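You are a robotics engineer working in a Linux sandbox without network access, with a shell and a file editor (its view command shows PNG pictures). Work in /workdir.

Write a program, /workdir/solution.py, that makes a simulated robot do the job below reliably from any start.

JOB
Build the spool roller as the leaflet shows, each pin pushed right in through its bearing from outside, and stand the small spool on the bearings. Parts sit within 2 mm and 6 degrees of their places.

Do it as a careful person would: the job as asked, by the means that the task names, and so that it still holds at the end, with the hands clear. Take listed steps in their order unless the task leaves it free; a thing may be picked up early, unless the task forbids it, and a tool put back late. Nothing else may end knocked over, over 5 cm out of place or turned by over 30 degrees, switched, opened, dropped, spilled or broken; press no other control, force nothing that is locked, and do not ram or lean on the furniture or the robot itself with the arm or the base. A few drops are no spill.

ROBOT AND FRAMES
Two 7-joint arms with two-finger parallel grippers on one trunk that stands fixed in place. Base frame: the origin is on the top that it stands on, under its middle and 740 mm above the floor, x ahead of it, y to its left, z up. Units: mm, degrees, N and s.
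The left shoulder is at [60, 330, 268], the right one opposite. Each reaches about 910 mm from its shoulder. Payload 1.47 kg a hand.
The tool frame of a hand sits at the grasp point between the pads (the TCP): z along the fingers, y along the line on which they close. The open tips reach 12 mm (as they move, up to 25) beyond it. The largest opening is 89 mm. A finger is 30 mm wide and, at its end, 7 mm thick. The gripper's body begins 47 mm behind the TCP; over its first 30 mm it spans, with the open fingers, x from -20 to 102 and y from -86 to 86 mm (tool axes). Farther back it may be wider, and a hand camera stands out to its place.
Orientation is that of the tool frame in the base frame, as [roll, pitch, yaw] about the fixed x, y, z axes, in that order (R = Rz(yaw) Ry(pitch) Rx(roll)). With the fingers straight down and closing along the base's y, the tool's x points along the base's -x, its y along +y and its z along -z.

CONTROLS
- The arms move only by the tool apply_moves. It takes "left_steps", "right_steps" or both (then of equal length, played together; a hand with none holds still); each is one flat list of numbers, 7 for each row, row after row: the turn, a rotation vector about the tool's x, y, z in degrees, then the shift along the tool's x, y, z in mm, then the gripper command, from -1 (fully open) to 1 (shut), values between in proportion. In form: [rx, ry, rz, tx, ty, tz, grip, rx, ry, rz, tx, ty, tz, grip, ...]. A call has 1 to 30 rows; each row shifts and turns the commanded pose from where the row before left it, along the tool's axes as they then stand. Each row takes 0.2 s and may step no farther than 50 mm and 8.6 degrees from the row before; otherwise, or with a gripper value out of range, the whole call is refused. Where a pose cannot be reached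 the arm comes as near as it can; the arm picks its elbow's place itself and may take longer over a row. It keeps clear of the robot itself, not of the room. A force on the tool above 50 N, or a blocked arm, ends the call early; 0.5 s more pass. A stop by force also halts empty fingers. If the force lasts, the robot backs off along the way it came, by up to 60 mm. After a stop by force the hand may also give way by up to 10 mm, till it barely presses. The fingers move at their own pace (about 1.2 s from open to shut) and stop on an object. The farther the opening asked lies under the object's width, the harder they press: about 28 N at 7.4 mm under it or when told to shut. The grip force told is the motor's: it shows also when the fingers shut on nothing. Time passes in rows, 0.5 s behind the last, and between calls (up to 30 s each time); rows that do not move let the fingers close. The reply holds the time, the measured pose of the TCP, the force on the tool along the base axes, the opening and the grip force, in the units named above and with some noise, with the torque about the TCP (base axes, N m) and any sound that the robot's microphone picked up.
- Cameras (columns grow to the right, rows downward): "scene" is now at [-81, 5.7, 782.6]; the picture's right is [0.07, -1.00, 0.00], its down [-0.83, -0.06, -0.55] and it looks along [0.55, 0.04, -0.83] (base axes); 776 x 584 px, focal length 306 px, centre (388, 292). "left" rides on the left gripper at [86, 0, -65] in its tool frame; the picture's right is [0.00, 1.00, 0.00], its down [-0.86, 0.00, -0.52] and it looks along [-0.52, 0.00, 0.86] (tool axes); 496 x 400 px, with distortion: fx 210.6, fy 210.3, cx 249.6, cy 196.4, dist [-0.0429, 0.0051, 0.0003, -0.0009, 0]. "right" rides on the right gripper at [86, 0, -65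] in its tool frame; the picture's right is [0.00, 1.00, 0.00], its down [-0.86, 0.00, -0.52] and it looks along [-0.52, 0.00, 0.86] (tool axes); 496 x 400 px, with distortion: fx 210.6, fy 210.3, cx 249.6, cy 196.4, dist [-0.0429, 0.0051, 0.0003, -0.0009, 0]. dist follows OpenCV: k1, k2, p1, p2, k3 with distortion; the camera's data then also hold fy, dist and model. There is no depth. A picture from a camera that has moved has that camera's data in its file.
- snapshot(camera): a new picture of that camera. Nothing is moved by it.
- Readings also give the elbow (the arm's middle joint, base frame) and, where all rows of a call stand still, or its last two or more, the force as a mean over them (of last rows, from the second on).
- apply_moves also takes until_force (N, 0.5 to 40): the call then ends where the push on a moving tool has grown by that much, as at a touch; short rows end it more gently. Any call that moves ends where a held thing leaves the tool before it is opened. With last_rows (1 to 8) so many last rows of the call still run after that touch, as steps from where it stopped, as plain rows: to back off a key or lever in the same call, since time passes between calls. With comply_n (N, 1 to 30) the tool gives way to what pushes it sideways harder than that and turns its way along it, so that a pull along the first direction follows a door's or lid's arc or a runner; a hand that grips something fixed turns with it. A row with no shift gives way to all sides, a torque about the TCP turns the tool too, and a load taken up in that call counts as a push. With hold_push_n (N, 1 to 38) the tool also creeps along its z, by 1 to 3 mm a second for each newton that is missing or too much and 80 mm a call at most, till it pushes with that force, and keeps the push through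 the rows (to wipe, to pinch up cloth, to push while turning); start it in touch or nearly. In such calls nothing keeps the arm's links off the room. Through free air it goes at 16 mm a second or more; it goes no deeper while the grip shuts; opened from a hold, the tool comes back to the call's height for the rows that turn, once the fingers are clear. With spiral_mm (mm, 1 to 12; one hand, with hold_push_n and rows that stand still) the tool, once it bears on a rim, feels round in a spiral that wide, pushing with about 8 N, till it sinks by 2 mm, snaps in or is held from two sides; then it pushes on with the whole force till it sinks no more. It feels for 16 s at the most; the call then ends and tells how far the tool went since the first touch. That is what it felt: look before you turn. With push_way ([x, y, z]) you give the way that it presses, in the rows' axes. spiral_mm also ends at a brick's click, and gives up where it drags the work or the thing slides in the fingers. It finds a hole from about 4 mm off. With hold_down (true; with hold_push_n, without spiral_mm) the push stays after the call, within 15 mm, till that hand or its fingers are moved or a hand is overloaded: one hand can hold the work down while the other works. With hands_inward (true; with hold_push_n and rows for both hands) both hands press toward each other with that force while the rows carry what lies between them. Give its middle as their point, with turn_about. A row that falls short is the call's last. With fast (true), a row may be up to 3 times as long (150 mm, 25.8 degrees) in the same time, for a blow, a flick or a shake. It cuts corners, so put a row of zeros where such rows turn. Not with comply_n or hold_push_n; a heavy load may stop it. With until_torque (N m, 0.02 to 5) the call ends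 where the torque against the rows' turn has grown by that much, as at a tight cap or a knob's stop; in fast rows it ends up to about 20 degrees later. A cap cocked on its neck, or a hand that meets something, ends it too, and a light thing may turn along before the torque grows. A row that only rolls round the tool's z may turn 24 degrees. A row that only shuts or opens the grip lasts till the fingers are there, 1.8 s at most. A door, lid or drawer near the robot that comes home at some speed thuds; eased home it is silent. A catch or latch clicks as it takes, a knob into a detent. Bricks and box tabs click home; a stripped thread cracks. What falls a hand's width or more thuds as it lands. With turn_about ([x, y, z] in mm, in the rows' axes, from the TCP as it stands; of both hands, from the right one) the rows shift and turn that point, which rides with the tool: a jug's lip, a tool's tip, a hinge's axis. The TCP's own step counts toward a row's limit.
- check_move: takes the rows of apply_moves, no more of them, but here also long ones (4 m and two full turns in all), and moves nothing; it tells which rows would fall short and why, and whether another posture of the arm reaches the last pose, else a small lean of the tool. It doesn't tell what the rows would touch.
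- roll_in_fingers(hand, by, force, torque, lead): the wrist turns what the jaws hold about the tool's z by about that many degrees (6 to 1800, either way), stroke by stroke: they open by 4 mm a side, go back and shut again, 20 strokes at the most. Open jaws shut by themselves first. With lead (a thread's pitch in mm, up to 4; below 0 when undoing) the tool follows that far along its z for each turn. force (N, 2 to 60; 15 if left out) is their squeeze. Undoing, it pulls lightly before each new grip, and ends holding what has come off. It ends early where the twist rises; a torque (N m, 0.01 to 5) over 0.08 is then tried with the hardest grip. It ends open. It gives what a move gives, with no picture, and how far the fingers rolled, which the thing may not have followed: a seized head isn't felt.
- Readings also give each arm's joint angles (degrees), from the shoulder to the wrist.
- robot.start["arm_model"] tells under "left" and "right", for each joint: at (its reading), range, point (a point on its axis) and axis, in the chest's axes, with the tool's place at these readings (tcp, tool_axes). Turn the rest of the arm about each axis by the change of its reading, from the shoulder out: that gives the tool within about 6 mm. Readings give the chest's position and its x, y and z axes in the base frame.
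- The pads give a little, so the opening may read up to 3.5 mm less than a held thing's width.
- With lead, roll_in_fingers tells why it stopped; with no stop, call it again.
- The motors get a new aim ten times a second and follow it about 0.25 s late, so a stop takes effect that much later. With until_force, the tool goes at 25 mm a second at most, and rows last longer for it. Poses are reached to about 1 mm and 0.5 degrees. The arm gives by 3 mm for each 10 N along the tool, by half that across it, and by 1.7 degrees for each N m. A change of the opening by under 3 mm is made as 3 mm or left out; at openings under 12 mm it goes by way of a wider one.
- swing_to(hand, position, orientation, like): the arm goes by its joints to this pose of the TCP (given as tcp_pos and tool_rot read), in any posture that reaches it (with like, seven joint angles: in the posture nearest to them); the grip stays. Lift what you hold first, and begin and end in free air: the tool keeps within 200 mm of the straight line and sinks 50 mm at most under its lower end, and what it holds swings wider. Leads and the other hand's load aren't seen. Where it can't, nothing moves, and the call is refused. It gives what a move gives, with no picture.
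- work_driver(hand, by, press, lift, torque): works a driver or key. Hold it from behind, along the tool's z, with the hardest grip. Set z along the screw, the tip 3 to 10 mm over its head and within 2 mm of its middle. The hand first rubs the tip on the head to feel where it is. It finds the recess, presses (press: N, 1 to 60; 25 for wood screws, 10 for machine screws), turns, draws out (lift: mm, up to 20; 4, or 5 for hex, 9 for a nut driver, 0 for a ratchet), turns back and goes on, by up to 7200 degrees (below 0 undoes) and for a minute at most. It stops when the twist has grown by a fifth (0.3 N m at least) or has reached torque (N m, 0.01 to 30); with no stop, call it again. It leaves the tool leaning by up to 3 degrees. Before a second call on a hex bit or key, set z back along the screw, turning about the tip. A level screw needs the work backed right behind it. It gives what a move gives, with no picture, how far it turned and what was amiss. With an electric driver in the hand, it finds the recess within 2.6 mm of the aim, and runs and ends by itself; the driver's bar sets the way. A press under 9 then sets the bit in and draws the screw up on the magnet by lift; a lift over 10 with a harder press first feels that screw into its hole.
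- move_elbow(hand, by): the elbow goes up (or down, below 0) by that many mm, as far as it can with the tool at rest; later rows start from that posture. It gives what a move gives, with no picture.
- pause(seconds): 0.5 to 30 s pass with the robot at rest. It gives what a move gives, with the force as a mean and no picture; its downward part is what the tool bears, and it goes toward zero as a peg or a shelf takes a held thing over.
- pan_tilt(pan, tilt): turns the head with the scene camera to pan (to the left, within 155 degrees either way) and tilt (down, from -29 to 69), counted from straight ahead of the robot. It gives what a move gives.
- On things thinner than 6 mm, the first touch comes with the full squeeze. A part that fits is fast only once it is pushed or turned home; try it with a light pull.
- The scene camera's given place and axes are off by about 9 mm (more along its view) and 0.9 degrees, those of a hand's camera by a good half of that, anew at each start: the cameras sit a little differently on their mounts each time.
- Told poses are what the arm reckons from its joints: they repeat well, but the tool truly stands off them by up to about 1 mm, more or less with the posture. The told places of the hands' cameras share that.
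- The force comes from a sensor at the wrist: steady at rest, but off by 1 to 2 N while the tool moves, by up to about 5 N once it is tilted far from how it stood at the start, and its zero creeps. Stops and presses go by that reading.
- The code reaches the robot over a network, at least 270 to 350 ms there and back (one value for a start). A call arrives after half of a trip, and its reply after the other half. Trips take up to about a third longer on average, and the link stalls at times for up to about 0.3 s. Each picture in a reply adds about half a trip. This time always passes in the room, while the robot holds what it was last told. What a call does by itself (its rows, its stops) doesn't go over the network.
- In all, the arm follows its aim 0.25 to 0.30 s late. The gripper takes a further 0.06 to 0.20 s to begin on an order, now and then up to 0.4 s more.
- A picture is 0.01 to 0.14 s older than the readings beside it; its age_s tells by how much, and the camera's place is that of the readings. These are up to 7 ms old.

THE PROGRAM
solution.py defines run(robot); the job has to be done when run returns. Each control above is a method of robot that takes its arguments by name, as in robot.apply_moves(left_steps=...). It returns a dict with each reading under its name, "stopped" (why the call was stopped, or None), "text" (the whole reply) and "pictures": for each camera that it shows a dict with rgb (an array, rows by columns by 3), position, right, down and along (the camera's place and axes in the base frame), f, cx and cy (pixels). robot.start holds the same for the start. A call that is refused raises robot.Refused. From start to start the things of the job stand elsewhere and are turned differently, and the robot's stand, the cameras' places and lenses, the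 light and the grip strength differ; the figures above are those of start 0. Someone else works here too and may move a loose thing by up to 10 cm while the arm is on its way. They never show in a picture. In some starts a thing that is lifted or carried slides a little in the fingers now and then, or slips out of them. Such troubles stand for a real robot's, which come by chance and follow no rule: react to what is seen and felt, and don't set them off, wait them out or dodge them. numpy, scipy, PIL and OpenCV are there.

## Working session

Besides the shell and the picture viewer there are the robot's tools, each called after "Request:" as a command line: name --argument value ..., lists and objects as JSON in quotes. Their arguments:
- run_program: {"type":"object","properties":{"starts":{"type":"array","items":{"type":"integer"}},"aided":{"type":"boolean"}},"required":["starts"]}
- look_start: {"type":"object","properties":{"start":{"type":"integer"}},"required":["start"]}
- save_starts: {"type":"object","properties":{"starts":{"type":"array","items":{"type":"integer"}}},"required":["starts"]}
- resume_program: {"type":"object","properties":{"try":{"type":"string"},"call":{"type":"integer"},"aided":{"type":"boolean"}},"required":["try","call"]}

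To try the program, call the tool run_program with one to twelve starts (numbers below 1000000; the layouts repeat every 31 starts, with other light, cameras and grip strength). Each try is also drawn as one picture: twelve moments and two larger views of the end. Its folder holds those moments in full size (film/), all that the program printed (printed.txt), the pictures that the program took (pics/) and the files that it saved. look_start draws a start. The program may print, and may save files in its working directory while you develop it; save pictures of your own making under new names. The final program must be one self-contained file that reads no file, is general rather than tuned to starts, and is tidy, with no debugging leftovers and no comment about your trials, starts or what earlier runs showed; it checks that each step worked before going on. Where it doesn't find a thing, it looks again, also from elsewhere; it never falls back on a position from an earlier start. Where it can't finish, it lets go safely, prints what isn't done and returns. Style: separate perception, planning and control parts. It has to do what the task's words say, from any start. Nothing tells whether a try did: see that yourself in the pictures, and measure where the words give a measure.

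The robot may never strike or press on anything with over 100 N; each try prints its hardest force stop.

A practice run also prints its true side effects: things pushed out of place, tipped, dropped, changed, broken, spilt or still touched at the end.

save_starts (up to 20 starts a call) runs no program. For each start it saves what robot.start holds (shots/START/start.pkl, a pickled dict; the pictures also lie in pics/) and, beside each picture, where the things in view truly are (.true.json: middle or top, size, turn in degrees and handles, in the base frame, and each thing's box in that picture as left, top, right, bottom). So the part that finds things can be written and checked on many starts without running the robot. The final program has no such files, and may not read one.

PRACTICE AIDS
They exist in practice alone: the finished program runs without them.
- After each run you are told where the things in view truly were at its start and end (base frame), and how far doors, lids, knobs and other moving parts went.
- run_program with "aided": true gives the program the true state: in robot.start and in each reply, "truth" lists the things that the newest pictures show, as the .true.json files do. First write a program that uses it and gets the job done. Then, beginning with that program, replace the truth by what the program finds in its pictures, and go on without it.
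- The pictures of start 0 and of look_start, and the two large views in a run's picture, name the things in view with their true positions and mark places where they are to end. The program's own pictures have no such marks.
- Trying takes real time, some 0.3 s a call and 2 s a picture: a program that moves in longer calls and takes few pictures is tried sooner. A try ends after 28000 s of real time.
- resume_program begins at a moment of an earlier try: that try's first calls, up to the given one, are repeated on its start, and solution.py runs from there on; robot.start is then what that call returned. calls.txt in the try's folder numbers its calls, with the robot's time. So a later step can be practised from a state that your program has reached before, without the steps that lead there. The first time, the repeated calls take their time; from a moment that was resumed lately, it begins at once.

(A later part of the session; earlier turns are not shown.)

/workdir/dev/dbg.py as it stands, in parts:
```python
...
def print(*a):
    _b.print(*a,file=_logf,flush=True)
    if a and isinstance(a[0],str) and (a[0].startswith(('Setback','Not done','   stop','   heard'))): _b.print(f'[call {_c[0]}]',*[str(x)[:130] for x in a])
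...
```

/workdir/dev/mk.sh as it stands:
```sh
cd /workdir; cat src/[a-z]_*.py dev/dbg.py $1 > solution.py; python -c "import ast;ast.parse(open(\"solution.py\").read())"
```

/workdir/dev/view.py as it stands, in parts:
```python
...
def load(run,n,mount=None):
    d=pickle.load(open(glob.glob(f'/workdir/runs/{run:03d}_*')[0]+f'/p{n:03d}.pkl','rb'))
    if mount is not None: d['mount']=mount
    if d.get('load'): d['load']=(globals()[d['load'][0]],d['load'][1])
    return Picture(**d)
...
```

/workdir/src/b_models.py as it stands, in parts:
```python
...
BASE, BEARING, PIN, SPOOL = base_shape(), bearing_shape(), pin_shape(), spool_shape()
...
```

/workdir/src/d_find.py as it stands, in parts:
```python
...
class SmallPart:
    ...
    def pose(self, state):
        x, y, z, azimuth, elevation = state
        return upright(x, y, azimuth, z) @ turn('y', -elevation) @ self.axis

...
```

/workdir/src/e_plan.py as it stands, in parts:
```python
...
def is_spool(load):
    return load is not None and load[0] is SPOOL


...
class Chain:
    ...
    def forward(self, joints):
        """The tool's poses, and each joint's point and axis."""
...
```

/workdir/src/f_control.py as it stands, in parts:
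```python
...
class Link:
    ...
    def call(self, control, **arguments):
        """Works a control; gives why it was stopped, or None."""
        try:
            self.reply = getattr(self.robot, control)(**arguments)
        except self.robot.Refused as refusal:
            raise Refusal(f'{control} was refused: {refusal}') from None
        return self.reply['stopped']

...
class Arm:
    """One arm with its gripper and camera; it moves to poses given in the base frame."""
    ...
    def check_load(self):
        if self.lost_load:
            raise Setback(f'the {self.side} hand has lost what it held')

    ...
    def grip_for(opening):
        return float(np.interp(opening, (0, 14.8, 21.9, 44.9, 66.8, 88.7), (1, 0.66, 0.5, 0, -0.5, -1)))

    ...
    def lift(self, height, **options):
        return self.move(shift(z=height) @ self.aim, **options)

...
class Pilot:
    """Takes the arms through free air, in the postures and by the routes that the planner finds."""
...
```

```bash
cd /workdir; cat src/d_find.py | head -c 29000
```

```text
# ======================================================================================
# Perception: finding the things
# ======================================================================================

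class Overlay:
    """Rates how well a shape's silhouette covers one mask and is surrounded by another."""

    def __init__(self, picture, shape, inside, outside):
        self.picture, self.shape = picture, shape
        self.weights = inside.astype(np.float32) - (outside & ~inside)

    def sums(self, pose):
        """Weight and area of the silhouette, and of a band around it."""
        body = self.picture.silhouette(self.shape, pose).view(np.uint8)
        left, top, width, height = cv2.boundingRect(body)
        band = max(2, round(np.sqrt(width * height) / 18))
        window = np.s_[max(top - band, 0):top + height + band, max(left - band, 0):left + width + band]
        body, weights = body[window], self.weights[window]
        around = cv2.dilate(body, np.ones((2 * band + 1,) * 2, np.uint8)) - body
        known = abs(weights)
        return [float((values * area).sum()) for area in (body, around) for values in (weights, known)]

    def score(self, pose):
        body, _, around, _ = self.sums(pose)
        return body - 1.5 * around

    def match(self, pose):
        """1 where the silhouette is filled and stands out all round, 0 where it doesn't stand out."""
        body, body_area, around, around_area = self.sums(pose)
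        return (body / (body_area + 10) - around / (around_area + 10)) / 2

    def slide(self, pose, step, radius):
        """Slides and turns the shape on the table, in ever finer steps, to where it scores best."""
        best, finest = self.score(pose), step / 12
        for _ in range(60):
            centre, angle = shift(*pose[:3, 3]), np.degrees(step / radius)
            tried = [shift(step * x, step * y) @ pose for x, y in ((1, 0), (-1, 0), (0, 1), (0, -1))]
            tried += [centre @ turn('z', way * angle) @ inv(centre) @ pose for way in (1, -1)]
            scores = [self.score(other) for other in tried]
            if max(scores) > best:
                best, pose = max(scores), tried[int(np.argmax(scores))]
            elif step > finest:
                step /= 2
            else:
                break
        return pose

    def search(self, seeds, step, radius, keep):
        """The best pose that grows out of the likeliest seeds, or None."""
        seeds = sorted(seeds, key=self.match, reverse=True)[:keep]
        return max((self.slide(seed, step, radius) for seed in seeds), key=self.match, default=None)


def spots(picture, mask, z, pitch):
    """Places on a grid over the table, at height z, that show inside a mask."""
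    xs, ys = np.meshgrid(np.arange(0, 900, pitch), np.arange(-700, 700, pitch))
    points = np.c_[xs.ravel(), ys.ravel(), np.full(xs.size, z)]
    pixels = picture.project(points).round().astype(int)
    shown = picture.holds(pixels, 0) & (moved(inv(picture.pose), points)[:, 2] > 20)
    return points[shown][mask[pixels[shown, 1], pixels[shown, 0]], :2]


def table_top(picture):
    """The part of a picture that the table's wood spans."""
    wood = cv2.morphologyEx(picture.colours['wood'].view(np.uint8), cv2.MORPH_OPEN, np.ones((15, 15), np.uint8))
    if not wood.any():
        return wood.view(bool)
    return cv2.fillConvexPoly(wood, cv2.convexHull(cv2.findNonZero(wood)), 1).view(bool)


class Kind:
    """How a large thing on the table is told: its shape and size, its colours, and those around it."""

    def __init__(self, shape, radius, own, around, marker=None, levels=(0.0,), period=180, least_match=0.65):
        self.shape, self.radius, self.levels, self.period = shape, radius, levels, period
        self.own, self.around, self.marker, self.least_match = own, around, marker or own, least_match

    def overlay(self, picture, free):
        return Overlay(picture, self.shape, picture.mask(self.own) & free, picture.mask(self.around) & free)

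    def search(self, picture, free):
        """Looks all over the free part of a picture; gives a rough pose and how well it matches."""
        overlay, marks = self.overlay(picture, free), picture.mask(self.marker) & free & table_top(picture)
        z = self.levels[0]
        seeds = [upright(x, y, yaw, z) for x, y in spots(picture, marks, 1.5 * z + 5, self.radius / 5)
                 for yaw in range(0, self.period, 20)]
        pose = overlay.search(seeds, self.radius / 6, self.radius, 12)
        return pose, (0.0 if pose is None else overlay.match(pose))

    def measure(self, picture, rough, screens=()):
        """The exact pose near a rough one, or None where the picture doesn't bear it out."""
        overlay, seeds = self.overlay(picture, picture.free_of(screens)), []
        for z in self.levels:
            level = upright(*rough[:2, 3], heading(rough), z)
            slid = overlay.slide(level, self.radius / 8, self.radius)
            seeds += [(level, 5), (slid, 5), (slid, 2)] + [(slid @ shift(x, y), 4) for x, y in circle(0, 0, 3.5, 6)]
        fits = [fit_pose(picture, self.shape, seed, (5, 5, 1, 0.3, 0.3, 3), (reach, min(reach, 3), 2, 2, 1.5),
                         picture.screens() + list(screens), self.radius / 50) for seed, reach in seeds]
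        pose, support = max(fits, key=lambda fit: fit[1] + overlay.match(fit[0]))
        LOG(self, support, overlay.match(pose), pose)
        return pose if support > 0.55 and overlay.match(pose) > 0.5 else None

    def locate(self, picture, near, screens=()):
        """The exact pose, looked for near the last one and then all over the picture; or None."""
        pose = None if near is None else self.measure(picture, near, screens)
        if pose is None:
            rough, match = self.search(picture, picture.free_of(screens))
            pose = self.measure(picture, rough, screens) if match > 0.5 else None
        return None if pose is None else self.turned_like(pose, near)

    def turned_like(self, pose, former):
        """Of the two poses in which a symmetrical thing looks the same, the one nearer to its former pose."""
        turned_round = former is not None and abs(wrap(heading(pose) - heading(former))) > self.period / 2
        return pose @ turn('z', 180) if turned_round else pose


BASE_KIND = Kind(BASE, 75, 'teal', 'wood cream grey')
TRAY_KIND = Kind(TRAY, 150, 'grey orange black', 'wood cream', marker='grey')
SPOOL_KIND = Kind(SPOOL, 60, 'purple black', 'wood cream grey', marker='purple',
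                  levels=(SPOOL_REST_Z, SPOOL_RADIUS, SPOOL_SEATED_Z), least_match=0.55)
LEAFLET_KIND = Kind(LEAFLET, 220, 'grey cream black teal purple', 'wood', period=360, least_match=0.6)


def camera_mount(pictures):
    """Where a hand's camera truly sits, told by two views of the open fingers that agree; or None."""
    fits = []
    for picture in pictures:
        fingers = Sighting(picture, finger_shape(picture.opening), lambda v: inv(twist(v) @ CAMERA_MOUNT),
                           outline_only=True)
        values = fit_edges([fingers], (6, 6, 6, 0.6, 0.6, 0.6), (20, 16, 12, 8, 5, 3, 2, 1.5))
        LOG('mount', fingers.support, values)
        if fingers.support > 0.68:
            fits.append(values)
    agreed = [(a + b) / 2 for a, b in itertools.combinations(fits, 2) if abs(a - b).max() < 0.5]
    return twist(np.mean(agreed, 0)) @ CAMERA_MOUNT if agreed else None


def table_outline(picture):
    """The table's outline in the base frame, from the wood that shows near the robot."""
    wood = cv2.morphologyEx(picture.colours['wood'].view(np.uint8), cv2.MORPH_OPEN, np.ones((9, 9), np.uint8))
    places = picture.on_level(np.argwhere(wood)[::5, ::-1], 0)[:, :2] if wood.any() else np.zeros((0, 2))
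    places = places[norm(places, axis=1) < 1000]
    return cv2.convexHull(places.astype(np.float32))[:, 0] if len(places) > 100 else None


def pins_side_down(picture, tray):
    """The tray's pose, turned so that the pins lie on its -y side."""
    orange = np.argwhere(picture.colours['orange'] & picture.silhouette(TRAY, tray))[:, ::-1]
    side = moved(inv(tray), picture.on_level(orange, PIN_REST_Z))[:, 1].mean() if len(orange) else 0
    return tray @ turn('z', 180) if side > 0 else tray


# ======================================================================================
# Perception: the bearings and the pins
# ======================================================================================

def bearing_likeness(picture, centres, axes):
    """How much a black seal between two steel rings shows on the near face of each supposed bearing."""
    sight = unit(picture.pose[:3, 3] - centres)
    facing, across = (sight * axes).sum(1, keepdims=True), unit(np.cross(axes, sight))
    faces = centres + axes * np.sign(facing) * BEARING_WIDTH / 2
    spokes = np.array(circle(0, 0, 1, 12)) @ np.stack([across, np.cross(axes, across)], 1)
    inner, seal, outer = (picture.sample(picture.brightness, picture.project(faces[:, None] + radius * spokes))
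                          for radius in (5.0, 7.8, 10.6))
    contrast = np.clip(inner - seal, -0.3, 0.6) + np.clip(outer - seal, -0.3, 0.6)
    return contrast.mean(1) / 1.2 * np.minimum(2.5 * abs(facing[:, 0]), 1)


def pin_likeness(picture, centres, axes):
    """How well orange fills the outline of each supposed pin, and ends there."""
    sight = unit(picture.pose[:3, 3] - centres)
    facing, across = abs((sight * axes).sum(1))[:, None, None], unit(np.cross(axes, sight))[:, None]
    onward = np.cross(sight[:, None], across)
    stations = np.array([(along, side * radius) for side in (-1, 1) for along, radius in
                         ((-12, 7.7), (-7, 7.7), (-2, 7.7), (8, 3.8), (14, 3.8), (20, 3.8))])[:, :, None]
    ends = np.array(2 * [(-HEAD_LENGTH, -7.7), (SHAFT_LENGTH, 1)])[:, :, None]

    def orange(gap):
        flanks = stations[:, 0] * axes[:, None] + (stations[:, 1] + gap * np.sign(stations[:, 1])) * across
        tips = ends[:, 0] * axes[:, None] + (ends[:, 1] * facing + gap * np.sign(ends[:, 1])) * onward
        points = centres[:, None] + np.concatenate([flanks, tips], 1)
        return picture.sample(picture.orangeness, picture.project(points)).mean(1)

    return orange(-1.7) - orange(1.7)


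def seal_marks(picture):
    """Narrow dark lines."""
    return cv2.morphologyEx(picture.brightness, cv2.MORPH_BLACKHAT, np.ones((7, 7))) * ~picture.mask('teal orange')


class SmallPart:
    """How a pin or a bearing is told in any attitude.

    Its state is x, y, z and the azimuth and elevation of its axis; axis turns the x axis onto that one."""

    def __init__(self, name, shape, axis, marks, likeness, least_likeness):
        self.name, self.shape, self.axis = name, shape, axis
        self.marks, self.likeness, self.least_likeness = marks, likeness, least_likeness

    def pose(self, state):
        x, y, z, azimuth, elevation = state
        return upright(x, y, azimuth, z) @ turn('y', -elevation) @ self.axis

    def rate(self, pictures, states, shunned):
        azimuth, elevation = np.radians(states[:, 3:].T)
        axes = np.c_[np.cos(elevation) * np.cos(azimuth), np.cos(elevation) * np.sin(azimuth), np.sin(elevation)]
        scores = np.mean([self.likeness(picture, states[:, :3], axes) for picture in pictures], 0)
        for pose in shunned:
            scores[norm(states[:, :3] - pose[:3, 3], axis=1) < 7] = 0
        return scores

    def search(self, pictures, middle, spread, count, shunned=()):
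        """The likeliest state around a given one, away from some poses; and how like the part it looks."""
        random, spread = np.random.default_rng(0), np.array(spread, float)
        states = middle + spread * random.uniform(-1, 1, (count, 5))
        for scale in 1, 0.7, 0.5, 0.3, 0.2, 0.1:
            scores = self.rate(pictures, states, shunned)
            best = states[np.argsort(-scores)[:round(2 + 50 * scale)]]
            steps = scale * np.minimum(spread, (2.5, 2.5, 3, 20, 20)) * random.normal(size=(15, len(best), 5))
            states = np.vstack([best, *np.clip(best + steps, middle - 1.3 * spread, middle + 1.3 * spread)])
        x, y, z, azimuth, elevation = best[0]
        if abs(elevation) > 90:
            azimuth, elevation = azimuth + 180, wrap(180 - elevation)
        return np.array([x, y, z, azimuth, elevation]), float(scores.max())

    def refine(self, pictures, state, spread, screens=()):
        """The state nearby that lays the part's edges on those of the pictures, and the share that fits."""
        sightings = [Sighting(picture, self.shape, lambda v, view=inv(picture.pose): view @ self.pose(state + v),
                              picture.screens() + list(screens), 0.7) for picture in pictures]
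        return state + fit_edges(sightings, spread, (3, 2, 1.5)), np.mean([s.support for s in sightings])

    def suspects(self, picture, free, shunned):
        """Where a wide picture may show such a part, as (likeness, place) pairs."""
        for pose in shunned:
            free = free & ~cv2.dilate(picture.silhouette(self.shape, pose).view(np.uint8), np.ones((7, 7))).view(bool)
        marks = cv2.GaussianBlur(self.marks(picture) * free, (0, 0), 4)
        peaks = np.argwhere((marks == cv2.dilate(marks, np.ones((15, 15)))) & (marks > 0.12))[:, ::-1]
        places = picture.on_level(peaks, 13) if len(peaks) else np.zeros((0, 3))
        return [(self.search([picture], np.r_[place, 0, 0], (10, 10, 8, 180, 90), 3000, shunned)[1], place)
                for place in places if norm(place - picture.pose[:3, 3]) < 330]

    def measure(self, pictures, place, bench):
        """The state of the stray part near a place, from pictures taken round it; or None."""
        fits = []
        for elevation in -70, -35, 0, 35, 70:
            rough, likeness = self.search(pictures, np.r_[place[:2], 21, 0, elevation], (14, 14, 15, 180, 20), 8000,
                                          bench.placed(self))
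            fits.append((*self.refine(pictures, rough, (1.5, 1.5, 1.5, 4, 4), [(BASE, bench.base)]), likeness))
        state, support, likeness = max(fits, key=lambda fit: fit[1] + fit[2])
        LOG('stray', likeness, support, state)
        if likeness < self.least_likeness or support < 0.45:
            return None
        state[4] = next((level for level, within in ((0, 4), (90, 10), (-90, 10)) if abs(state[4] - level) < within),
                        state[4])
        floor, *_, top = bench.floor_at(state[:3])
        if abs(state[4]) == 90:
            state[3] = heading(floor)
        gap = self.shape.lowest(self.pose(state)) - top
        state[2] -= gap if gap < 1.5 else 0
        return state


BEARINGS = SmallPart('bearing', BEARING, turn('z', -90), seal_marks, bearing_likeness, 0.4)
PINS = SmallPart('pin', PIN, np.eye(4), lambda picture: picture.orangeness, pin_likeness, 0.65)


def pocketed_bearing(picture, pose):
    """The pose of a pocket's bearing where its black seal shows; or None."""
    light, face = picture.smooth.mean(2), np.sign((inv(pose) @ picture.pose)[1, 3]) * BEARING_WIDTH / 2
    seal = ring(arc(0, 0, 7.8, 15, 165, 11), 1, face)
    shifts = np.array(list(itertools.product(range(-3, 4), range(-5, 6), [0])))
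    dark = picture.sample(light, picture.project(moved(pose, seal + shifts[:, None]))).mean(1).min()
    floor = ring(circle(0, 0, 27, 16), 2, TRAY_FLOOR - BEARING_REST_Z)
    share = dark / np.median(picture.sample(light, picture.project(moved(pose, floor[None]))))
    LOG('pocket', share)
    return pose if share < 0.44 else None


def measure_pocketed_bearing(picture, rough):
    """A bearing's exact pose across its pocket, seen along the row; or None."""
    fits = [fit_pose(picture, POCKETED_BEARING, rough @ shift(y=y), (1, 2, 0, 0, 0, 1), (3, 2, 1.5), spacing=0.7)
            for y in np.arange(-4.5, 5, 1.5)]
    pose, support = max(fits, key=lambda fit: fit[1])
    LOG('bearing', support, inv(rough) @ pose)
    return rough @ shift(y=(inv(rough) @ pose)[1, 3]) if support > 0.5 else None


def racked_pin(picture, rough):
    """The pose of the pin that lies on its rest; or None."""
    state, likeness = PINS.search([picture], np.r_[rough[:3, 3], heading(rough), 0], (5, 5, 0, 6, 0), 500)
    state, support = PINS.refine([picture], state, (2, 2, 0, 3, 0))
    LOG('racked pin', likeness, support, inv(rough) @ PINS.pose(state))
    return PINS.pose(state) if likeness > 0.6 and support > 0.5 else None


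def measure_held_pin(picture, held):
    """The pin's pose in the tool frame, anew where its two ends show that it has slid."""
    pose = picture.tool @ held
    head, tip = picture.project(moved(pose, [(-HEAD_LENGTH, 0, 0), (SHAFT_LENGTH, 0, 0)]))
    way, steps = unit(tip - head), np.arange(-30, norm(tip - head) + 20, 0.25)
    lines = head + steps[:, None] * way + np.array([-1.5, 0, 1.5])[:, None, None] * way[::-1] * (1, -1)
    profile = picture.sample(picture.smooth, lines).mean(0)
    orange = np.log((profile[:, 0] + 8) / (profile[:, 1] + 8)) > 0.36
    slope = norm(np.roll(profile, 2, 0) - np.roll(profile, -2, 0), axis=1)
    middle, ends = np.searchsorted(steps, norm(tip - head) / 2), []
    for side in (-1, 1):
        run = int(np.argmin(orange[middle::side]))
        near_end = np.clip(middle + side * np.arange(run - 24, run + 8), 0, len(steps) - 1)
        ends.append(steps[near_end[slope[near_end].argmax()]])
    slides = np.array([shift(z=z) for z in np.arange(-10, 10, 0.25)])[:, None] @ [
        turn('y', pitch) for pitch in np.arange(-25, 25, 0.5)]
    slides = slides.reshape(-1, 4, 4)
    tried = pose @ slides
    spans = (picture.project(np.vstack(PIN.corners) @ tried[:, :3, :3].swapaxes(1, 2) + tried[:, None, :3, 3])
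             - head) @ way
    misfit = norm(np.c_[spans.min(1), spans.max(1)] - ends, axis=1)
    slide = slides[misfit.argmin()]
    LOG('held pin', misfit.min(), slide, moved(slide, (SHAFT_LENGTH, 0, 0))[2])
    slid = abs(moved(slide, (SHAFT_LENGTH, 0, 0))[2]) > 2.2 or norm(rotation_vector(slide)) > 4
    return held @ slide if slid and orange[middle] and misfit.min() < 2 else held


def measure_spool(picture, guess, held):
    """The pose of the spool near a guess, in the fingers or free of them; or None."""
    spread = (3, 0.5, 3, 1, 0, 1) if held else (3, 3, 3, 3, 0, 3)
    pose, support = fit_pose(picture, SPOOL, guess, spread, (8, 5, 3, 2, 1.5), picture.screens()[:1], 1.5)
    LOG('spool fit', held, support, inv(guess) @ pose)
    return pose if support > 0.55 else None


def has_bearing(picture, base, fork):
    """Whether a steel rim shows in a fork's slot, with nothing lying across the cheeks."""
    def share(names, points):
        pixels = picture.project(moved(base @ bearing_seat(fork), points[None]))
        return picture.sample(picture.mask(names).astype(np.float32), pixels).mean()

    rim = np.vstack([ring(arc(0, 0, BEARING_RADIUS, 60, 120, 9), 1, y) for y in (-1.5, 0, 1.5)])
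    cheeks = [ring([(x, y) for x in range(-8, 9, 2)], 2, CHEEK_TOP - AXLE_Z) for y in (-8.5, 8.5)]
    LOG('teal in slot', fork, share('teal black', rim), min(share('teal', top) for top in cheeks))
    return share('teal black', rim) < 0.5 < min(share('teal', top) for top in cheeks)


def pin_standout(picture, base, fork):
    """How far a fork's pin has still to go, or None where there is no pin."""
    seat, orange = base @ pin_seat(fork), picture.colours['orange'].astype(np.float32)
    along = np.arange(0, 45, 0.25)
    lines = np.array([[(-x, y, z) for x in along] for y, z in arc(0, 0, HEAD_WIDTH / 2, 50, 130, 5)])
    shown = picture.sample(orange, picture.project(moved(seat, lines))).mean(0) > 0.5
    if shown.sum() < 4 * 8:
        return None
    fits = [fit_pose(picture, PIN, seat @ shift(-standout), (1, 0.3, 0.3, 8, 1, 1), (2, 1.5, 1.5),
                     picture.screens() + [(BASE, base)], 0.7)
            for standout in (along[shown].max() - HEAD_LENGTH, 0, 2, 4, 6)]
    fits = [(support, float(-(inv(seat) @ pose)[0, 3])) for pose, support in fits]
    support, standout = max((support * (shown[abs(along - standout - HEAD_LENGTH / 2) < 6].mean() > 0.6), standout)
                            for support, standout in fits)
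    LOG('standout', fork, along[shown].max() - HEAD_LENGTH, support, np.array([-standout, 0]))
    return standout if support > 0.48 else None


# ======================================================================================
# Perception: what is known of the bench
# ======================================================================================

class Bench:
    """What is known of the things on the table; a pose is None until the thing has been seen."""

    KINDS = {'leaflet': LEAFLET_KIND, 'base': BASE_KIND, 'spool': SPOOL_KIND, 'tray': TRAY_KIND}

    def __init__(self):
        self.leaflet = self.base = self.spool = self.spool_tray = self.tray = self.outline = None
        self.unsure = set(self.KINDS)    # the things that have to be looked for
        self.bearings = set()    # the forks that have their bearing
        self.pins = {}           # for each fork with a pin, how far that has still to go
        self.stock = {BEARINGS: {}, PINS: {}}    # the poses of the parts on the tray, by their place in the row
        self.misses = Counter()  # how often a part could not be taken from its place on the tray
        self.lost_at = None      # where a part last left the fingers
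        self.correction = None   # the shift that makes up for how far the scene camera is off

    def missing(self):
        return [name for name in self.KINDS if name in self.unsure]

    def survey(self, picture, names):
        """Looks for the named things in a picture of the whole table."""
        free = picture.free_of()
        for name, kind in self.KINDS.items():
            if name in names:
                pose, match = kind.search(picture, free)
                LOG(name, match, pose)
                if match > kind.least_match:
                    pose = pins_side_down(picture, pose) if name == 'tray' else pose
                    pose = self.correction @ pose if self.correction is not None and picture.tool is None else pose
                    setattr(self, name, kind.turned_like(pose, getattr(self, name)))
                    self.unsure.discard(name)
            if name not in self.unsure:
                free &= ~picture.silhouette(kind.shape, getattr(self, name))
        if self.spool is not None and self.spool_tray is None:
            self.spool_tray = shift(z=-self.spool[2, 3]) @ self.spool
        if self.outline is None:
            self.outline = table_outline(picture)

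    def correct(self, error):
        """Takes out the shift by which the scene camera is off."""
        self.correction = shift(*error)
        for name in ('leaflet', 'spool', 'spool_tray', 'tray'):
            setattr(self, name, self.correction @ getattr(self, name))
        if self.outline is not None:
            self.outline = self.outline + np.float32(error)

    def see_base(self, picture):
        """Measures the base in a hand's picture; tells how far it is from where it was thought, or None."""
        base = BASE_KIND.locate(picture, self.base, [(LEAFLET, self.leaflet), (SPOOL, self.spool)])
        if base is None:
            self.unsure.add('base')
            return None
        surprise, self.base = apart(base, self.base) + abs(wrap(heading(base) - heading(self.base))), base
        return surprise

    def see_forks(self, pictures):
        """Reads the forks' state off pictures from above, with the base's +y side taken to the left."""
        if abs(heading(self.base)) > 90:
            self.base = self.base @ turn('z', 180)
        views = list(itertools.product(pictures, FORKS))
        self.bearings = {fork for picture, fork in views if has_bearing(picture, self.base, fork)}
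        standouts = [(fork, pin_standout(picture, self.base, fork)) for picture, fork in views]
        self.pins = {fork: standout for fork, standout in standouts if standout is not None}

    def see_stock(self, picture):
        """Reads off which parts are in their places on the tray; one that was missed twice counts as a stray."""
        for part, places, found in (BEARINGS, POCKETS, pocketed_bearing), (PINS, RESTS, racked_pin):
            poses = {k: found(picture, self.tray @ place) for k, place in enumerate(places) if self.misses[part, k] < 2}
            self.stock[part] = {k: pose for k, pose in poses.items() if pose is not None}

    def placed(self, part):
        """The poses of those bearings or pins that are in the roller or in their places on the tray."""
        seats = ([bearing_seat(fork) for fork in self.bearings] if part is BEARINGS else
                 [pin_seat(fork) @ shift(-standout) for fork, standout in self.pins.items()])
        return [self.base @ seat for seat in seats] + list(self.stock[part].values())

    def suspects(self, part, picture):
        """The places on the table where a wide picture may show a stray part."""
        free = picture.free_of([(LEAFLET, self.leaflet), (SPOOL, self.spool)])
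        return [(likeness, place) for likeness, place in part.suspects(picture, free, self.placed(part))
                if self.inside_table(place[None])[0] > -25]

    def floors(self):
        """The flat things that a small part may lie on, as pose, half length, half width and top."""
        flats = ((self.base, 75, 43, PLATE_TOP), (self.tray, 130, 100, TRAY_FLOOR),
                 (self.spool_tray, 100, 80, TRAY_FLOOR), (np.eye(4), 2000, 2000, 0.0))
        return [flat for flat in flats if flat[0] is not None]

    def floor_at(self, place):
        return next(flat for flat in self.floors() if (abs(moved(inv(flat[0]), place)[:2]) < flat[1:3]).all())

    def inside_table(self, places):
        """How far places lie inside the table's edge."""
        if self.outline is None:
            return np.full(len(places), 1000.0)
        return np.array([cv2.pointPolygonTest(self.outline, (float(x), float(y)), True) for x, y in places[:, :2]])
```

```bash
cd /workdir; cat > dev/inj.py <<'EOF'

# practice only: lets a carried small part go at a random point of a swing, to exercise the recovery
_inj=dict(rng=None,n=0,most=2,p=0.22)
def _inject():
    old_travel=Pilot.travel; old_swing=Arm.swing
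    def let_go(arm,why):
        g=arm.grip
        arm.link.call('apply_moves',**{f'{arm.side}_steps':[0.,0,0,0,0,0,arm.grip_for(arm.opening+7)]})
        arm.link.call('apply_moves',**{f'{arm.side}_steps':[0.,0,0,0,0,0,g]})
        _inj['n']+=1
        print('Setback injected drop',why,'PIN' if arm.load[0] is PIN else 'BEARING',arm.pose[:3,3].round())
        arm.check_load()
    def travel(self,arm,goal,joints):
        _inj['chain']=self.planner.chains[arm.side]; _inj['goal']=goal
        if _inj['rng'] is None: _inj['rng']=np.random.default_rng(int(abs(np.sum(self.planner.bench.base[:2,3]))*100)+SEED)
        _inj['now']=None
        if arm.load is not None and not is_spool(arm.load) and _inj['n']<_inj['most'] and _inj['rng'].random()<_inj['p']:
            _inj['now']=_inj['rng'].choice(['lift','mid','above','low'])
        if _inj['now']=='lift': let_go(arm,'lift')
        r=old_travel(self,arm,goal,joints)
        if _inj['now']=='above' and r: let_go(arm,'above')
        if _inj['now']=='low' and r:
            arm.lift(-20); let_go(arm,'low')
        return r
    def swing(self,goal,joints):
        if _inj.get('now')=='mid' and self.load is not None:
            _inj['now']=None
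            q=self.joints+(joints-self.joints)*_inj['rng'].uniform(0.25,0.8)
            T=_inj['chain'].forward(q[None])[0][0]
            old_swing(self,T,q); let_go(self,'mid')
        return old_swing(self,goal,joints)
    Pilot.travel,Arm.swing=travel,swing
SEED=1
_inject()
EOF
sh dev/mk.sh dev/inj.py; cat dev/sl.sh; sed -n 330,420p src/e_plan.py
```

```text
grep -v "route\|KIND\|pocket\|racked\|teal in\|press \|standout\|suspects\|^ \[\|^== inspect\|^== recover\|^== fetch\|^== find\|mount\|closer\|leaflet\| base 0\| tray 0\|\] spool 0... \[\|held pin 0.\(0\|1\|2\). \[[ -]*0. *0. *-\?[01]" runs/$1/log.txt | sed 's/  */ /g; s/stray \([0-9.]* [0-9.]*\).*/stray \1/' | cut -c1-150
        best = max(choices, key=lambda choice: choice[0], default=None)
        LOG('holds', len(choices), *((best[0], best[1], best[2].grip, *best[2][2:], best[3]) if best else ()))
        return best and best[1:]

    def lookouts(self, near):
        """Places from which to search the table, those near a given one first."""
        grid = np.array([(x, y, 0.0) for x in range(150, 800, 150) for y in range(-600, 601, 150)])
        grid = grid[self.bench.inside_table(grid) > 0]
        return [near, near, *sorted(grid, key=lambda place: norm((place - near)[:2]))]

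    def places_to_lay(self, side, tool, load):
        """Tool poses that lay a part taken at this pose where it has room and can be taken anew, the best first."""
        grid = np.array([(x, y, 0.0) for x in range(200, 720, 35) for y in range(-560, 561, 35)])
        grid = grid[abs(norm((grid - self.chains[side].points[0])[:, :2], axis=1) - 470) < 230]
        from_base, from_old = norm(grid - self.bench.base[:3, 3], axis=1), norm(grid - tool[:3, 3], axis=1)
        scores = np.minimum(np.min([self.free_floor(grid), from_base - BASE_SWEEP - 20, from_old], 0), 70)
        scores -= from_base / 20
        spots = list(itertools.product(np.argsort(-scores)[:40], range(0, 360, 45)))
        places, laid = [upright(*grid[k, :2], yaw) for k, yaw in spots], laid_down(tool, load)
        if load[0] is PIN:
            anew, arms = upright(0, 0, heading(laid @ load[1]), HEAD_WIDTH / 2) @ PIN_GRIP, np.min
        else:
            anew, arms = shift(z=BEARING_WIDTH / 2) @ turn('x', 90) @ RIM_GRIP, np.max
        taking = arms([self.rate(arm, [[place @ anew] for place in places], 30)[0].max(1) for arm in OWN_SIDE], 0)
        laying = self.rate(side, [[place @ laid] for place in places], 30, load)[0].max(1)
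        order = np.argsort(-scores[[k for k, _ in spots]] - np.clip(taking, -40, 15) - np.minimum(laying, 15))
        return [places[k] @ laid for k in order[:15]]

    def pick_pin(self, pins, needed):
        """The arm and the pin's index that go best together; arms whose side needs a pin come first."""
        paths = [[shift(z=height) @ pin @ PIN_GRIP for height in (65, 0)] for pin in pins.values()]
        merits = {side: self.rate(side, paths, 30)[0].max(1) for side in OWN_SIDE}
        choices = [(min(merits[side][k], 15) + 10 * (side in needed) + 2 * (side == 'right')
                    - np.clip(merits[other][k], 0, 15) / 10, side, index)
                   for side, other in itertools.permutations(OWN_SIDE) for k, index in enumerate(pins)]
        return max(choices)[1:]

    def free_floor(self, places):
        """How far places on the table lie from the trays, the leaflet's foot and the table's edge."""
        bench = self.bench
        flats = ((bench.leaflet, (210, 97, 200)), (bench.tray, (130, 100, 200)), (bench.spool_tray, (100, 80, 200)))
        gaps = [Block(pose, half).distance(places) for pose, half in flats if pose is not None]
        return np.min(gaps + [bench.inside_table(places)], 0)

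    def rate_work_poses(self, bases):
        """How much room both hands have to set and press the pins, and the base to be turned round.

        An arm presses the more weakly, the farther from its shoulder the pins' lines pass; that counts against it."""
        merits, levers = [self.free_floor(np.array(bases)[:, :3, 3]) - BASE_SWEEP + 10], []
        for side, y in OWN_SIDE.items():
            levers.append(FORK_X - (inv(bases) @ np.r_[self.chains[side].points[0], 1])[:, 0])
            for x in (-1, 1):
                paths = [[shift(z=height) @ press_pose(base, (x, y), 28, PRESS_LEAN) for height in (50, 0)]
                         + [base @ pin_seat((x, y)) @ shift(-32) @ PIN_GRIP] for base in bases]
                merits.append(self.rate(side, paths, 15)[0].max(1))
        return np.min(merits, 0) - np.maximum(np.max(levers, 0) - STIFF_LEVER, 0) / 6

    def work_pose(self, base):
        """The nearest good place to build the roller, with the pins' axes running from arm to arm."""
        steps = [(x, y) for x, y in itertools.product(range(-60, 61, 30), range(-75, 76, 25)) if np.hypot(x, y) < 80]
        poses = [upright(base[0, 3] + x, base[1, 3] + y, yaw) for x, y in steps for yaw in range(-45, 46, 15)]
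        merits = self.rate_work_poses(poses)
        costs = np.array([apart(pose, base) / 12 + abs(heading(pose)) / 10 for pose in poses])
        best = int(np.argmax(merits - costs))
        return poses[best], merits[best]

    def finger_views(self, side):
        """Tool poses in which a hand's camera sees the fingers against the table or a tray, away from the spool."""
        bench = self.bench
        grid = np.array([(x, OWN_SIDE[side] * y, 0.0) for x in range(400, 641, 40) for y in range(-100, 401, 50)])
        scores = np.min([bench.inside_table(grid), Block(bench.leaflet, (210, 97, 0)).distance(grid),
                         norm(grid - bench.spool[:3, 3], axis=1) - 130], 0)
        return [upright(*grid[k, :2], yaw, 130) @ shift(60) @ turn('y', -45) @ FINGERS_DOWN
                for k, yaw in zip(np.argsort(-scores), OWN_SIDE[side] * np.array([-30, 0, -60, -15, -45, 15, -75, 30]))]

    def park_poses(self, side, shunned=()):
        """Places high up where a hand leaves the base and the scene camera's view free, and what to keep from."""
        poses = [shift(x, OWN_SIDE[side] * y, PARK_HEIGHT + z) @ FINGERS_DOWN
                 for z in (0, 80) for y in (380, 300, 460) for x in (440, 540)]
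        blocks = [*self.obstacles(), *shunned]
        if self.bench.base is not None:
            blocks.append(column(*self.bench.base[:2, 3], 150, 480))
        merits = self.rate(side, [[pose] for pose in poses], FULL_OPENING, among=blocks)[0].max(1)
        return [pose for pose, merit in zip(poses, merits) if merit > merits.max() - 8], blocks
```

Request:
run_program --starts '[0,1,2,3,4,5,6,7,8,9,10,12]' --aided true

```text
start 0: the program crashed; ended at 0 s after 0 calls; force stops 0; side effects: none; picture: runs/042_start0/film.png
truly, at the start (base frame, mm): roller base middle [445.0, 103.0, 22.0], turned 48.0 degrees; skate bearing middle [144.0, -148.0, 21.0], turned 51.0 degrees; axle pin middle [217.0, -208.0, 11.0], turned 51.0 degrees; skate bearing middle [179.0, -104.0, 21.0], turned 51.0 degrees; axle pin middle [253.0, -164.0, 11.0], turned 51.0 degrees; skate bearing middle [214.0, -61.0, 21.0], turned 51.0 degrees; axle pin middle [280.0, -114.0, 11.0], turned 51.0 degrees; skate bearing middle [250.0, -17.0, 21.0], turned 51.0 degrees; axle pin middle [316.0, -71.0, 11.0], turned 51.0 degrees; small spool middle [659.0, 259.0, 76.0], turned 21.0 degrees; leaflet middle [223.0, 274.0, 133.0], turned 51.0 degrees; roller parts tray middle [235.0, -114.0, 9.0], turned 51.0 degrees
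truly, at the end (base frame, mm): roller base middle [445.0, 103.0, 22.0], turned 48.0 degrees; skate bearing middle [144.0, -148.0, 21.0], turned 51.0 degrees; axle pin middle [217.0, -208.0, 11.0], turned 51.0 degrees; skate bearing middle [179.0, -104.0, 21.0], turned 51.0 degrees; axle pin middle [253.0, -164.0, 11.0], turned 51.0 degrees; skate bearing middle [214.0, -61.0, 21.0], turned 51.0 degrees; axle pin middle [280.0, -114.0, 11.0], turned 51.0 degrees; skate bearing middle [250.0, -17.0, 21.0], turned 51.0 degrees; axle pin middle [316.0, -71.0, 11.0], turned 51.0 degrees; small spool middle [659.0, 259.0, 76.0], turned 21.0 degrees; leaflet middle [223.0, 274.0, 133.0], turned 51.0 degrees; roller parts tray middle [235.0, -114.0, 9.0], turned 51.0 degrees
Traceback (most recent call last):
  File "solution.py", line 2250, in run
    _run(robot)
    ~~~~^^^^^^^
  File "solution.py", line 2181, in run
    Job(robot).run()
    ~~~~~~~~~~~~~~^^
  File "solution.py", line 1610, in run
    self.work()
    ~~~~~~~~~^^
  File "solution.py", line 1625, in work
    self.next_step()
    ~~~~~~~~~~~~~~^^
  File "solution.py", line 1647, in next_step
    self.survey()
    ~~~~~~~~~~~^^
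  File "solution.py", line 2219, in f
    print('==',name,[x for x in a if isinstance(x,(tuple,list))],'t',self.link.reply['time_s'],'call',_c[0]);return old(self,*a,**k)
                                                                                                                    ~~~^^^^^^^^^^^^^
  File "solution.py", line 1709, in survey
    for picture in self.overviews():
                   ~~~~~~~~~~~~~~^^
  File "solution.py", line 1696, in overviews
    self.pilot.park(arm)
    ~~~~~~~~~~~~~~~^^^^^
  File "solution.py", line 1563, in park
    self.go(arm, [[pose] for pose in poses], FULL_OPENING, blocks)
    ~~~~~~~^^^^^^^^^^^^^^^^^^^^^^^^^^^^^^^^^^^^^^^^^^^^^^^^^^^^^^^
  File "solution.py", line 1550, in go
    if self.travel(arm, paths[path][0], postures[path, elbow, 0]):
       ~~~~~~~~~~~^^^^^^^^^^^^^^^^^^^^^^^^^^^^^^^^^^^^^^^^^^^^^^^
  File "solution.py", line 2265, in travel
    if _inj['rng'] is None: _inj['rng']=np.random.default_rng(int(abs(np.sum(self.planner.bench.base[:2,3]))*100)+SEED)
                                                                             ~~~~~~~~~~~~~~~~~~~~~~~^^^^^^
TypeError: 'NoneType' object is not subscriptable

start 1: the program crashed; ended at 0 s after 0 calls; force stops 0; side effects: none; picture: runs/042_start1/film.png
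truly, at the start (base frame, mm): roller base middle [468.0, 77.0, 22.0], turned 19.0 degrees; skate bearing middle [139.0, -165.0, 21.0], turned 45.0 degrees; axle pin middle [206.0, -233.0, 11.0], turned 45.0 degrees; skate bearing middle [178.0, -126.0, 21.0], turned 45.0 degrees; axle pin middle [245.0, -193.0, 11.0], turned 45.0 degrees; skate bearing middle [218.0, -86.0, 21.0], turned 45.0 degrees; axle pin middle [278.0, -146.0, 11.0], turned 45.0 degrees; skate bearing middle [257.0, -47.0, 21.0], turned 45.0 degrees; axle pin middle [317.0, -107.0, 11.0], turned 45.0 degrees; small spool middle [632.0, 303.0, 76.0], turned 53.0 degrees; leaflet middle [234.0, 261.0, 133.0], turned 43.0 degrees; roller parts tray middle [233.0, -141.0, 9.0], turned 45.0 degrees
truly, at the end (base frame, mm): roller base middle [468.0, 77.0, 22.0], turned 19.0 degrees; skate bearing middle [139.0, -165.0, 21.0], turned 45.0 degrees; axle pin middle [206.0, -233.0, 11.0], turned 45.0 degrees; skate bearing middle [178.0, -126.0, 21.0], turned 45.0 degrees; axle pin middle [245.0, -193.0, 11.0], turned 45.0 degrees; skate bearing middle [218.0, -86.0, 21.0], turned 45.0 degrees; axle pin middle [278.0, -146.0, 11.0], turned 45.0 degrees; skate bearing middle [257.0, -47.0, 21.0], turned 45.0 degrees; axle pin middle [317.0, -107.0, 11.0], turned 45.0 degrees; small spool middle [632.0, 303.0, 76.0], turned 53.0 degrees; leaflet middle [234.0, 261.0, 133.0], turned 43.0 degrees; roller parts tray middle [233.0, -141.0, 9.0], turned 45.0 degrees
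Traceback (most recent call last):
  File "solution.py", line 2250, in run
    _run(robot)
    ~~~~^^^^^^^
  File "solution.py", line 2181, in run
    Job(robot).run()
    ~~~~~~~~~~~~~~^^
  File "solution.py", line 1610, in run
    self.work()
    ~~~~~~~~~^^
  File "solution.py", line 1625, in work
    self.next_step()
    ~~~~~~~~~~~~~~^^
  File "solution.py", line 1647, in next_step
    self.survey()
    ~~~~~~~~~~~^^
  File "solution.py", line 2219, in f
    print('==',name,[x for x in a if isinstance(x,(tuple,list))],'t',self.link.reply['time_s'],'call',_c[0]);return old(self,*a,**k)
                                                                                                                    ~~~^^^^^^^^^^^^^
  File "solution.py", line 1709, in survey
    for picture in self.overviews():
                   ~~~~~~~~~~~~~~^^
  File "solution.py", line 1696, in overviews
    self.pilot.park(arm)
    ~~~~~~~~~~~~~~~^^^^^
  File "solution.py", line 1563, in park
    self.go(arm, [[pose] for pose in poses], FULL_OPENING, blocks)
    ~~~~~~~^^^^^^^^^^^^^^^^^^^^^^^^^^^^^^^^^^^^^^^^^^^^^^^^^^^^^^^
  File "solution.py", line 1550, in go
    if self.travel(arm, paths[path][0], postures[path, elbow, 0]):
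       ~~~~~~~~~~~^^^^^^^^^^^^^^^^^^^^^^^^^^^^^^^^^^^^^^^^^^^^^^^
  File "solution.py", line 2265, in travel
    if _inj['rng'] is None: _inj['rng']=np.random.default_rng(int(abs(np.sum(self.planner.bench.base[:2,3]))*100)+SEED)
                                                                             ~~~~~~~~~~~~~~~~~~~~~~~^^^^^^
TypeError: 'NoneType' object is not subscriptable

start 2: the program crashed; ended at 0 s after 0 calls; force stops 0; side effects: none; picture: runs/042_start2/film.png
truly, at the start (base frame, mm): roller base middle [499.0, 46.0, 22.0], turned 98.0 degrees; skate bearing middle [424.0, -319.0, 21.0], turned 100.0 degrees; axle pin middle [517.0, -302.0, 11.0], turned 100.0 degrees; skate bearing middle [414.0, -264.0, 21.0], turned 100.0 degrees; axle pin middle [507.0, -247.0, 11.0], turned 100.0 degrees; skate bearing middle [404.0, -209.0, 21.0], turned 100.0 degrees; axle pin middle [487.0, -194.0, 11.0], turned 100.0 degrees; skate bearing middle [394.0, -154.0, 21.0], turned 100.0 degrees; axle pin middle [477.0, -138.0, 11.0], turned 100.0 degrees; small spool middle [452.0, 358.0, 76.0], turned 89.0 degrees; roller parts tray middle [458.0, -227.0, 9.0], turned 100.0 degrees; leaflet middle [203.0, 36.0, 133.0], turned 95.0 degrees; small spool tray middle [452.0, 358.0, 8.0], turned 89.0 degrees
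truly, at the end (base frame, mm): roller base middle [499.0, 46.0, 22.0], turned 98.0 degrees; skate bearing middle [424.0, -319.0, 21.0], turned 100.0 degrees; axle pin middle [517.0, -302.0, 11.0], turned 100.0 degrees; skate bearing middle [414.0, -264.0, 21.0], turned 100.0 degrees; axle pin middle [507.0, -247.0, 11.0], turned 100.0 degrees; skate bearing middle [404.0, -209.0, 21.0], turned 100.0 degrees; axle pin middle [487.0, -194.0, 11.0], turned 100.0 degrees; skate bearing middle [394.0, -154.0, 21.0], turned 100.0 degrees; axle pin middle [477.0, -138.0, 11.0], turned 100.0 degrees; small spool middle [452.0, 358.0, 76.0], turned 89.0 degrees; roller parts tray middle [458.0, -227.0, 9.0], turned 100.0 degrees; leaflet middle [203.0, 36.0, 133.0], turned 95.0 degrees; small spool tray middle [452.0, 358.0, 8.0], turned 89.0 degrees
Traceback (most recent call last):
  File "solution.py", line 2250, in run
    _run(robot)
    ~~~~^^^^^^^
  File "solution.py", line 2181, in run
    Job(robot).run()
    ~~~~~~~~~~~~~~^^
  File "solution.py", line 1610, in run
    self.work()
    ~~~~~~~~~^^
  File "solution.py", line 1625, in work
    self.next_step()
    ~~~~~~~~~~~~~~^^
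  File "solution.py", line 1647, in next_step
    self.survey()
    ~~~~~~~~~~~^^
  File "solution.py", line 2219, in f
    print('==',name,[x for x in a if isinstance(x,(tuple,list))],'t',self.link.reply['time_s'],'call',_c[0]);return old(self,*a,**k)
                                                                                                                    ~~~^^^^^^^^^^^^^
  File "solution.py", line 1709, in survey
    for picture in self.overviews():
                   ~~~~~~~~~~~~~~^^
  File "solution.py", line 1696, in overviews
    self.pilot.park(arm)
    ~~~~~~~~~~~~~~~^^^^^
  File "solution.py", line 1563, in park
    self.go(arm, [[pose] for pose in poses], FULL_OPENING, blocks)
    ~~~~~~~^^^^^^^^^^^^^^^^^^^^^^^^^^^^^^^^^^^^^^^^^^^^^^^^^^^^^^^
  File "solution.py", line 1550, in go
    if self.travel(arm, paths[path][0], postures[path, elbow, 0]):
       ~~~~~~~~~~~^^^^^^^^^^^^^^^^^^^^^^^^^^^^^^^^^^^^^^^^^^^^^^^
  File "solution.py", line 2265, in travel
    if _inj['rng'] is None: _inj['rng']=np.random.default_rng(int(abs(np.sum(self.planner.bench.base[:2,3]))*100)+SEED)
                                                                             ~~~~~~~~~~~~~~~~~~~~~~~^^^^^^
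TypeError: 'NoneType' object is not subscriptable

start 3: the program crashed; ended at 0 s after 0 calls; force stops 0; side effects: none; picture: runs/042_start3/film.png
truly, at the start (base frame, mm): roller base middle [446.0, 80.0, 22.0], turned 87.0 degrees; skate bearing middle [398.0, -295.0, 21.0], turned 88.0 degrees; axle pin middle [493.0, -298.0, 11.0], turned 88.0 degrees; skate bearing middle [400.0, -239.0, 21.0], turned 88.0 degrees; axle pin middle [495.0, -243.0, 11.0], turned 88.0 degrees; skate bearing middle [403.0, -183.0, 21.0], turned 88.0 degrees; axle pin middle [488.0, -186.0, 11.0], turned 88.0 degrees; skate bearing middle [405.0, -127.0, 21.0], turned 88.0 degrees; axle pin middle [490.0, -130.0, 11.0], turned 88.0 degrees; small spool middle [483.0, 303.0, 76.0], turned 120.0 degrees; leaflet middle [217.0, 31.0, 133.0], turned 91.0 degrees; small spool tray middle [483.0, 303.0, 8.0], turned 120.0 degrees; roller parts tray middle [451.0, -213.0, 9.0], turned 88.0 degrees
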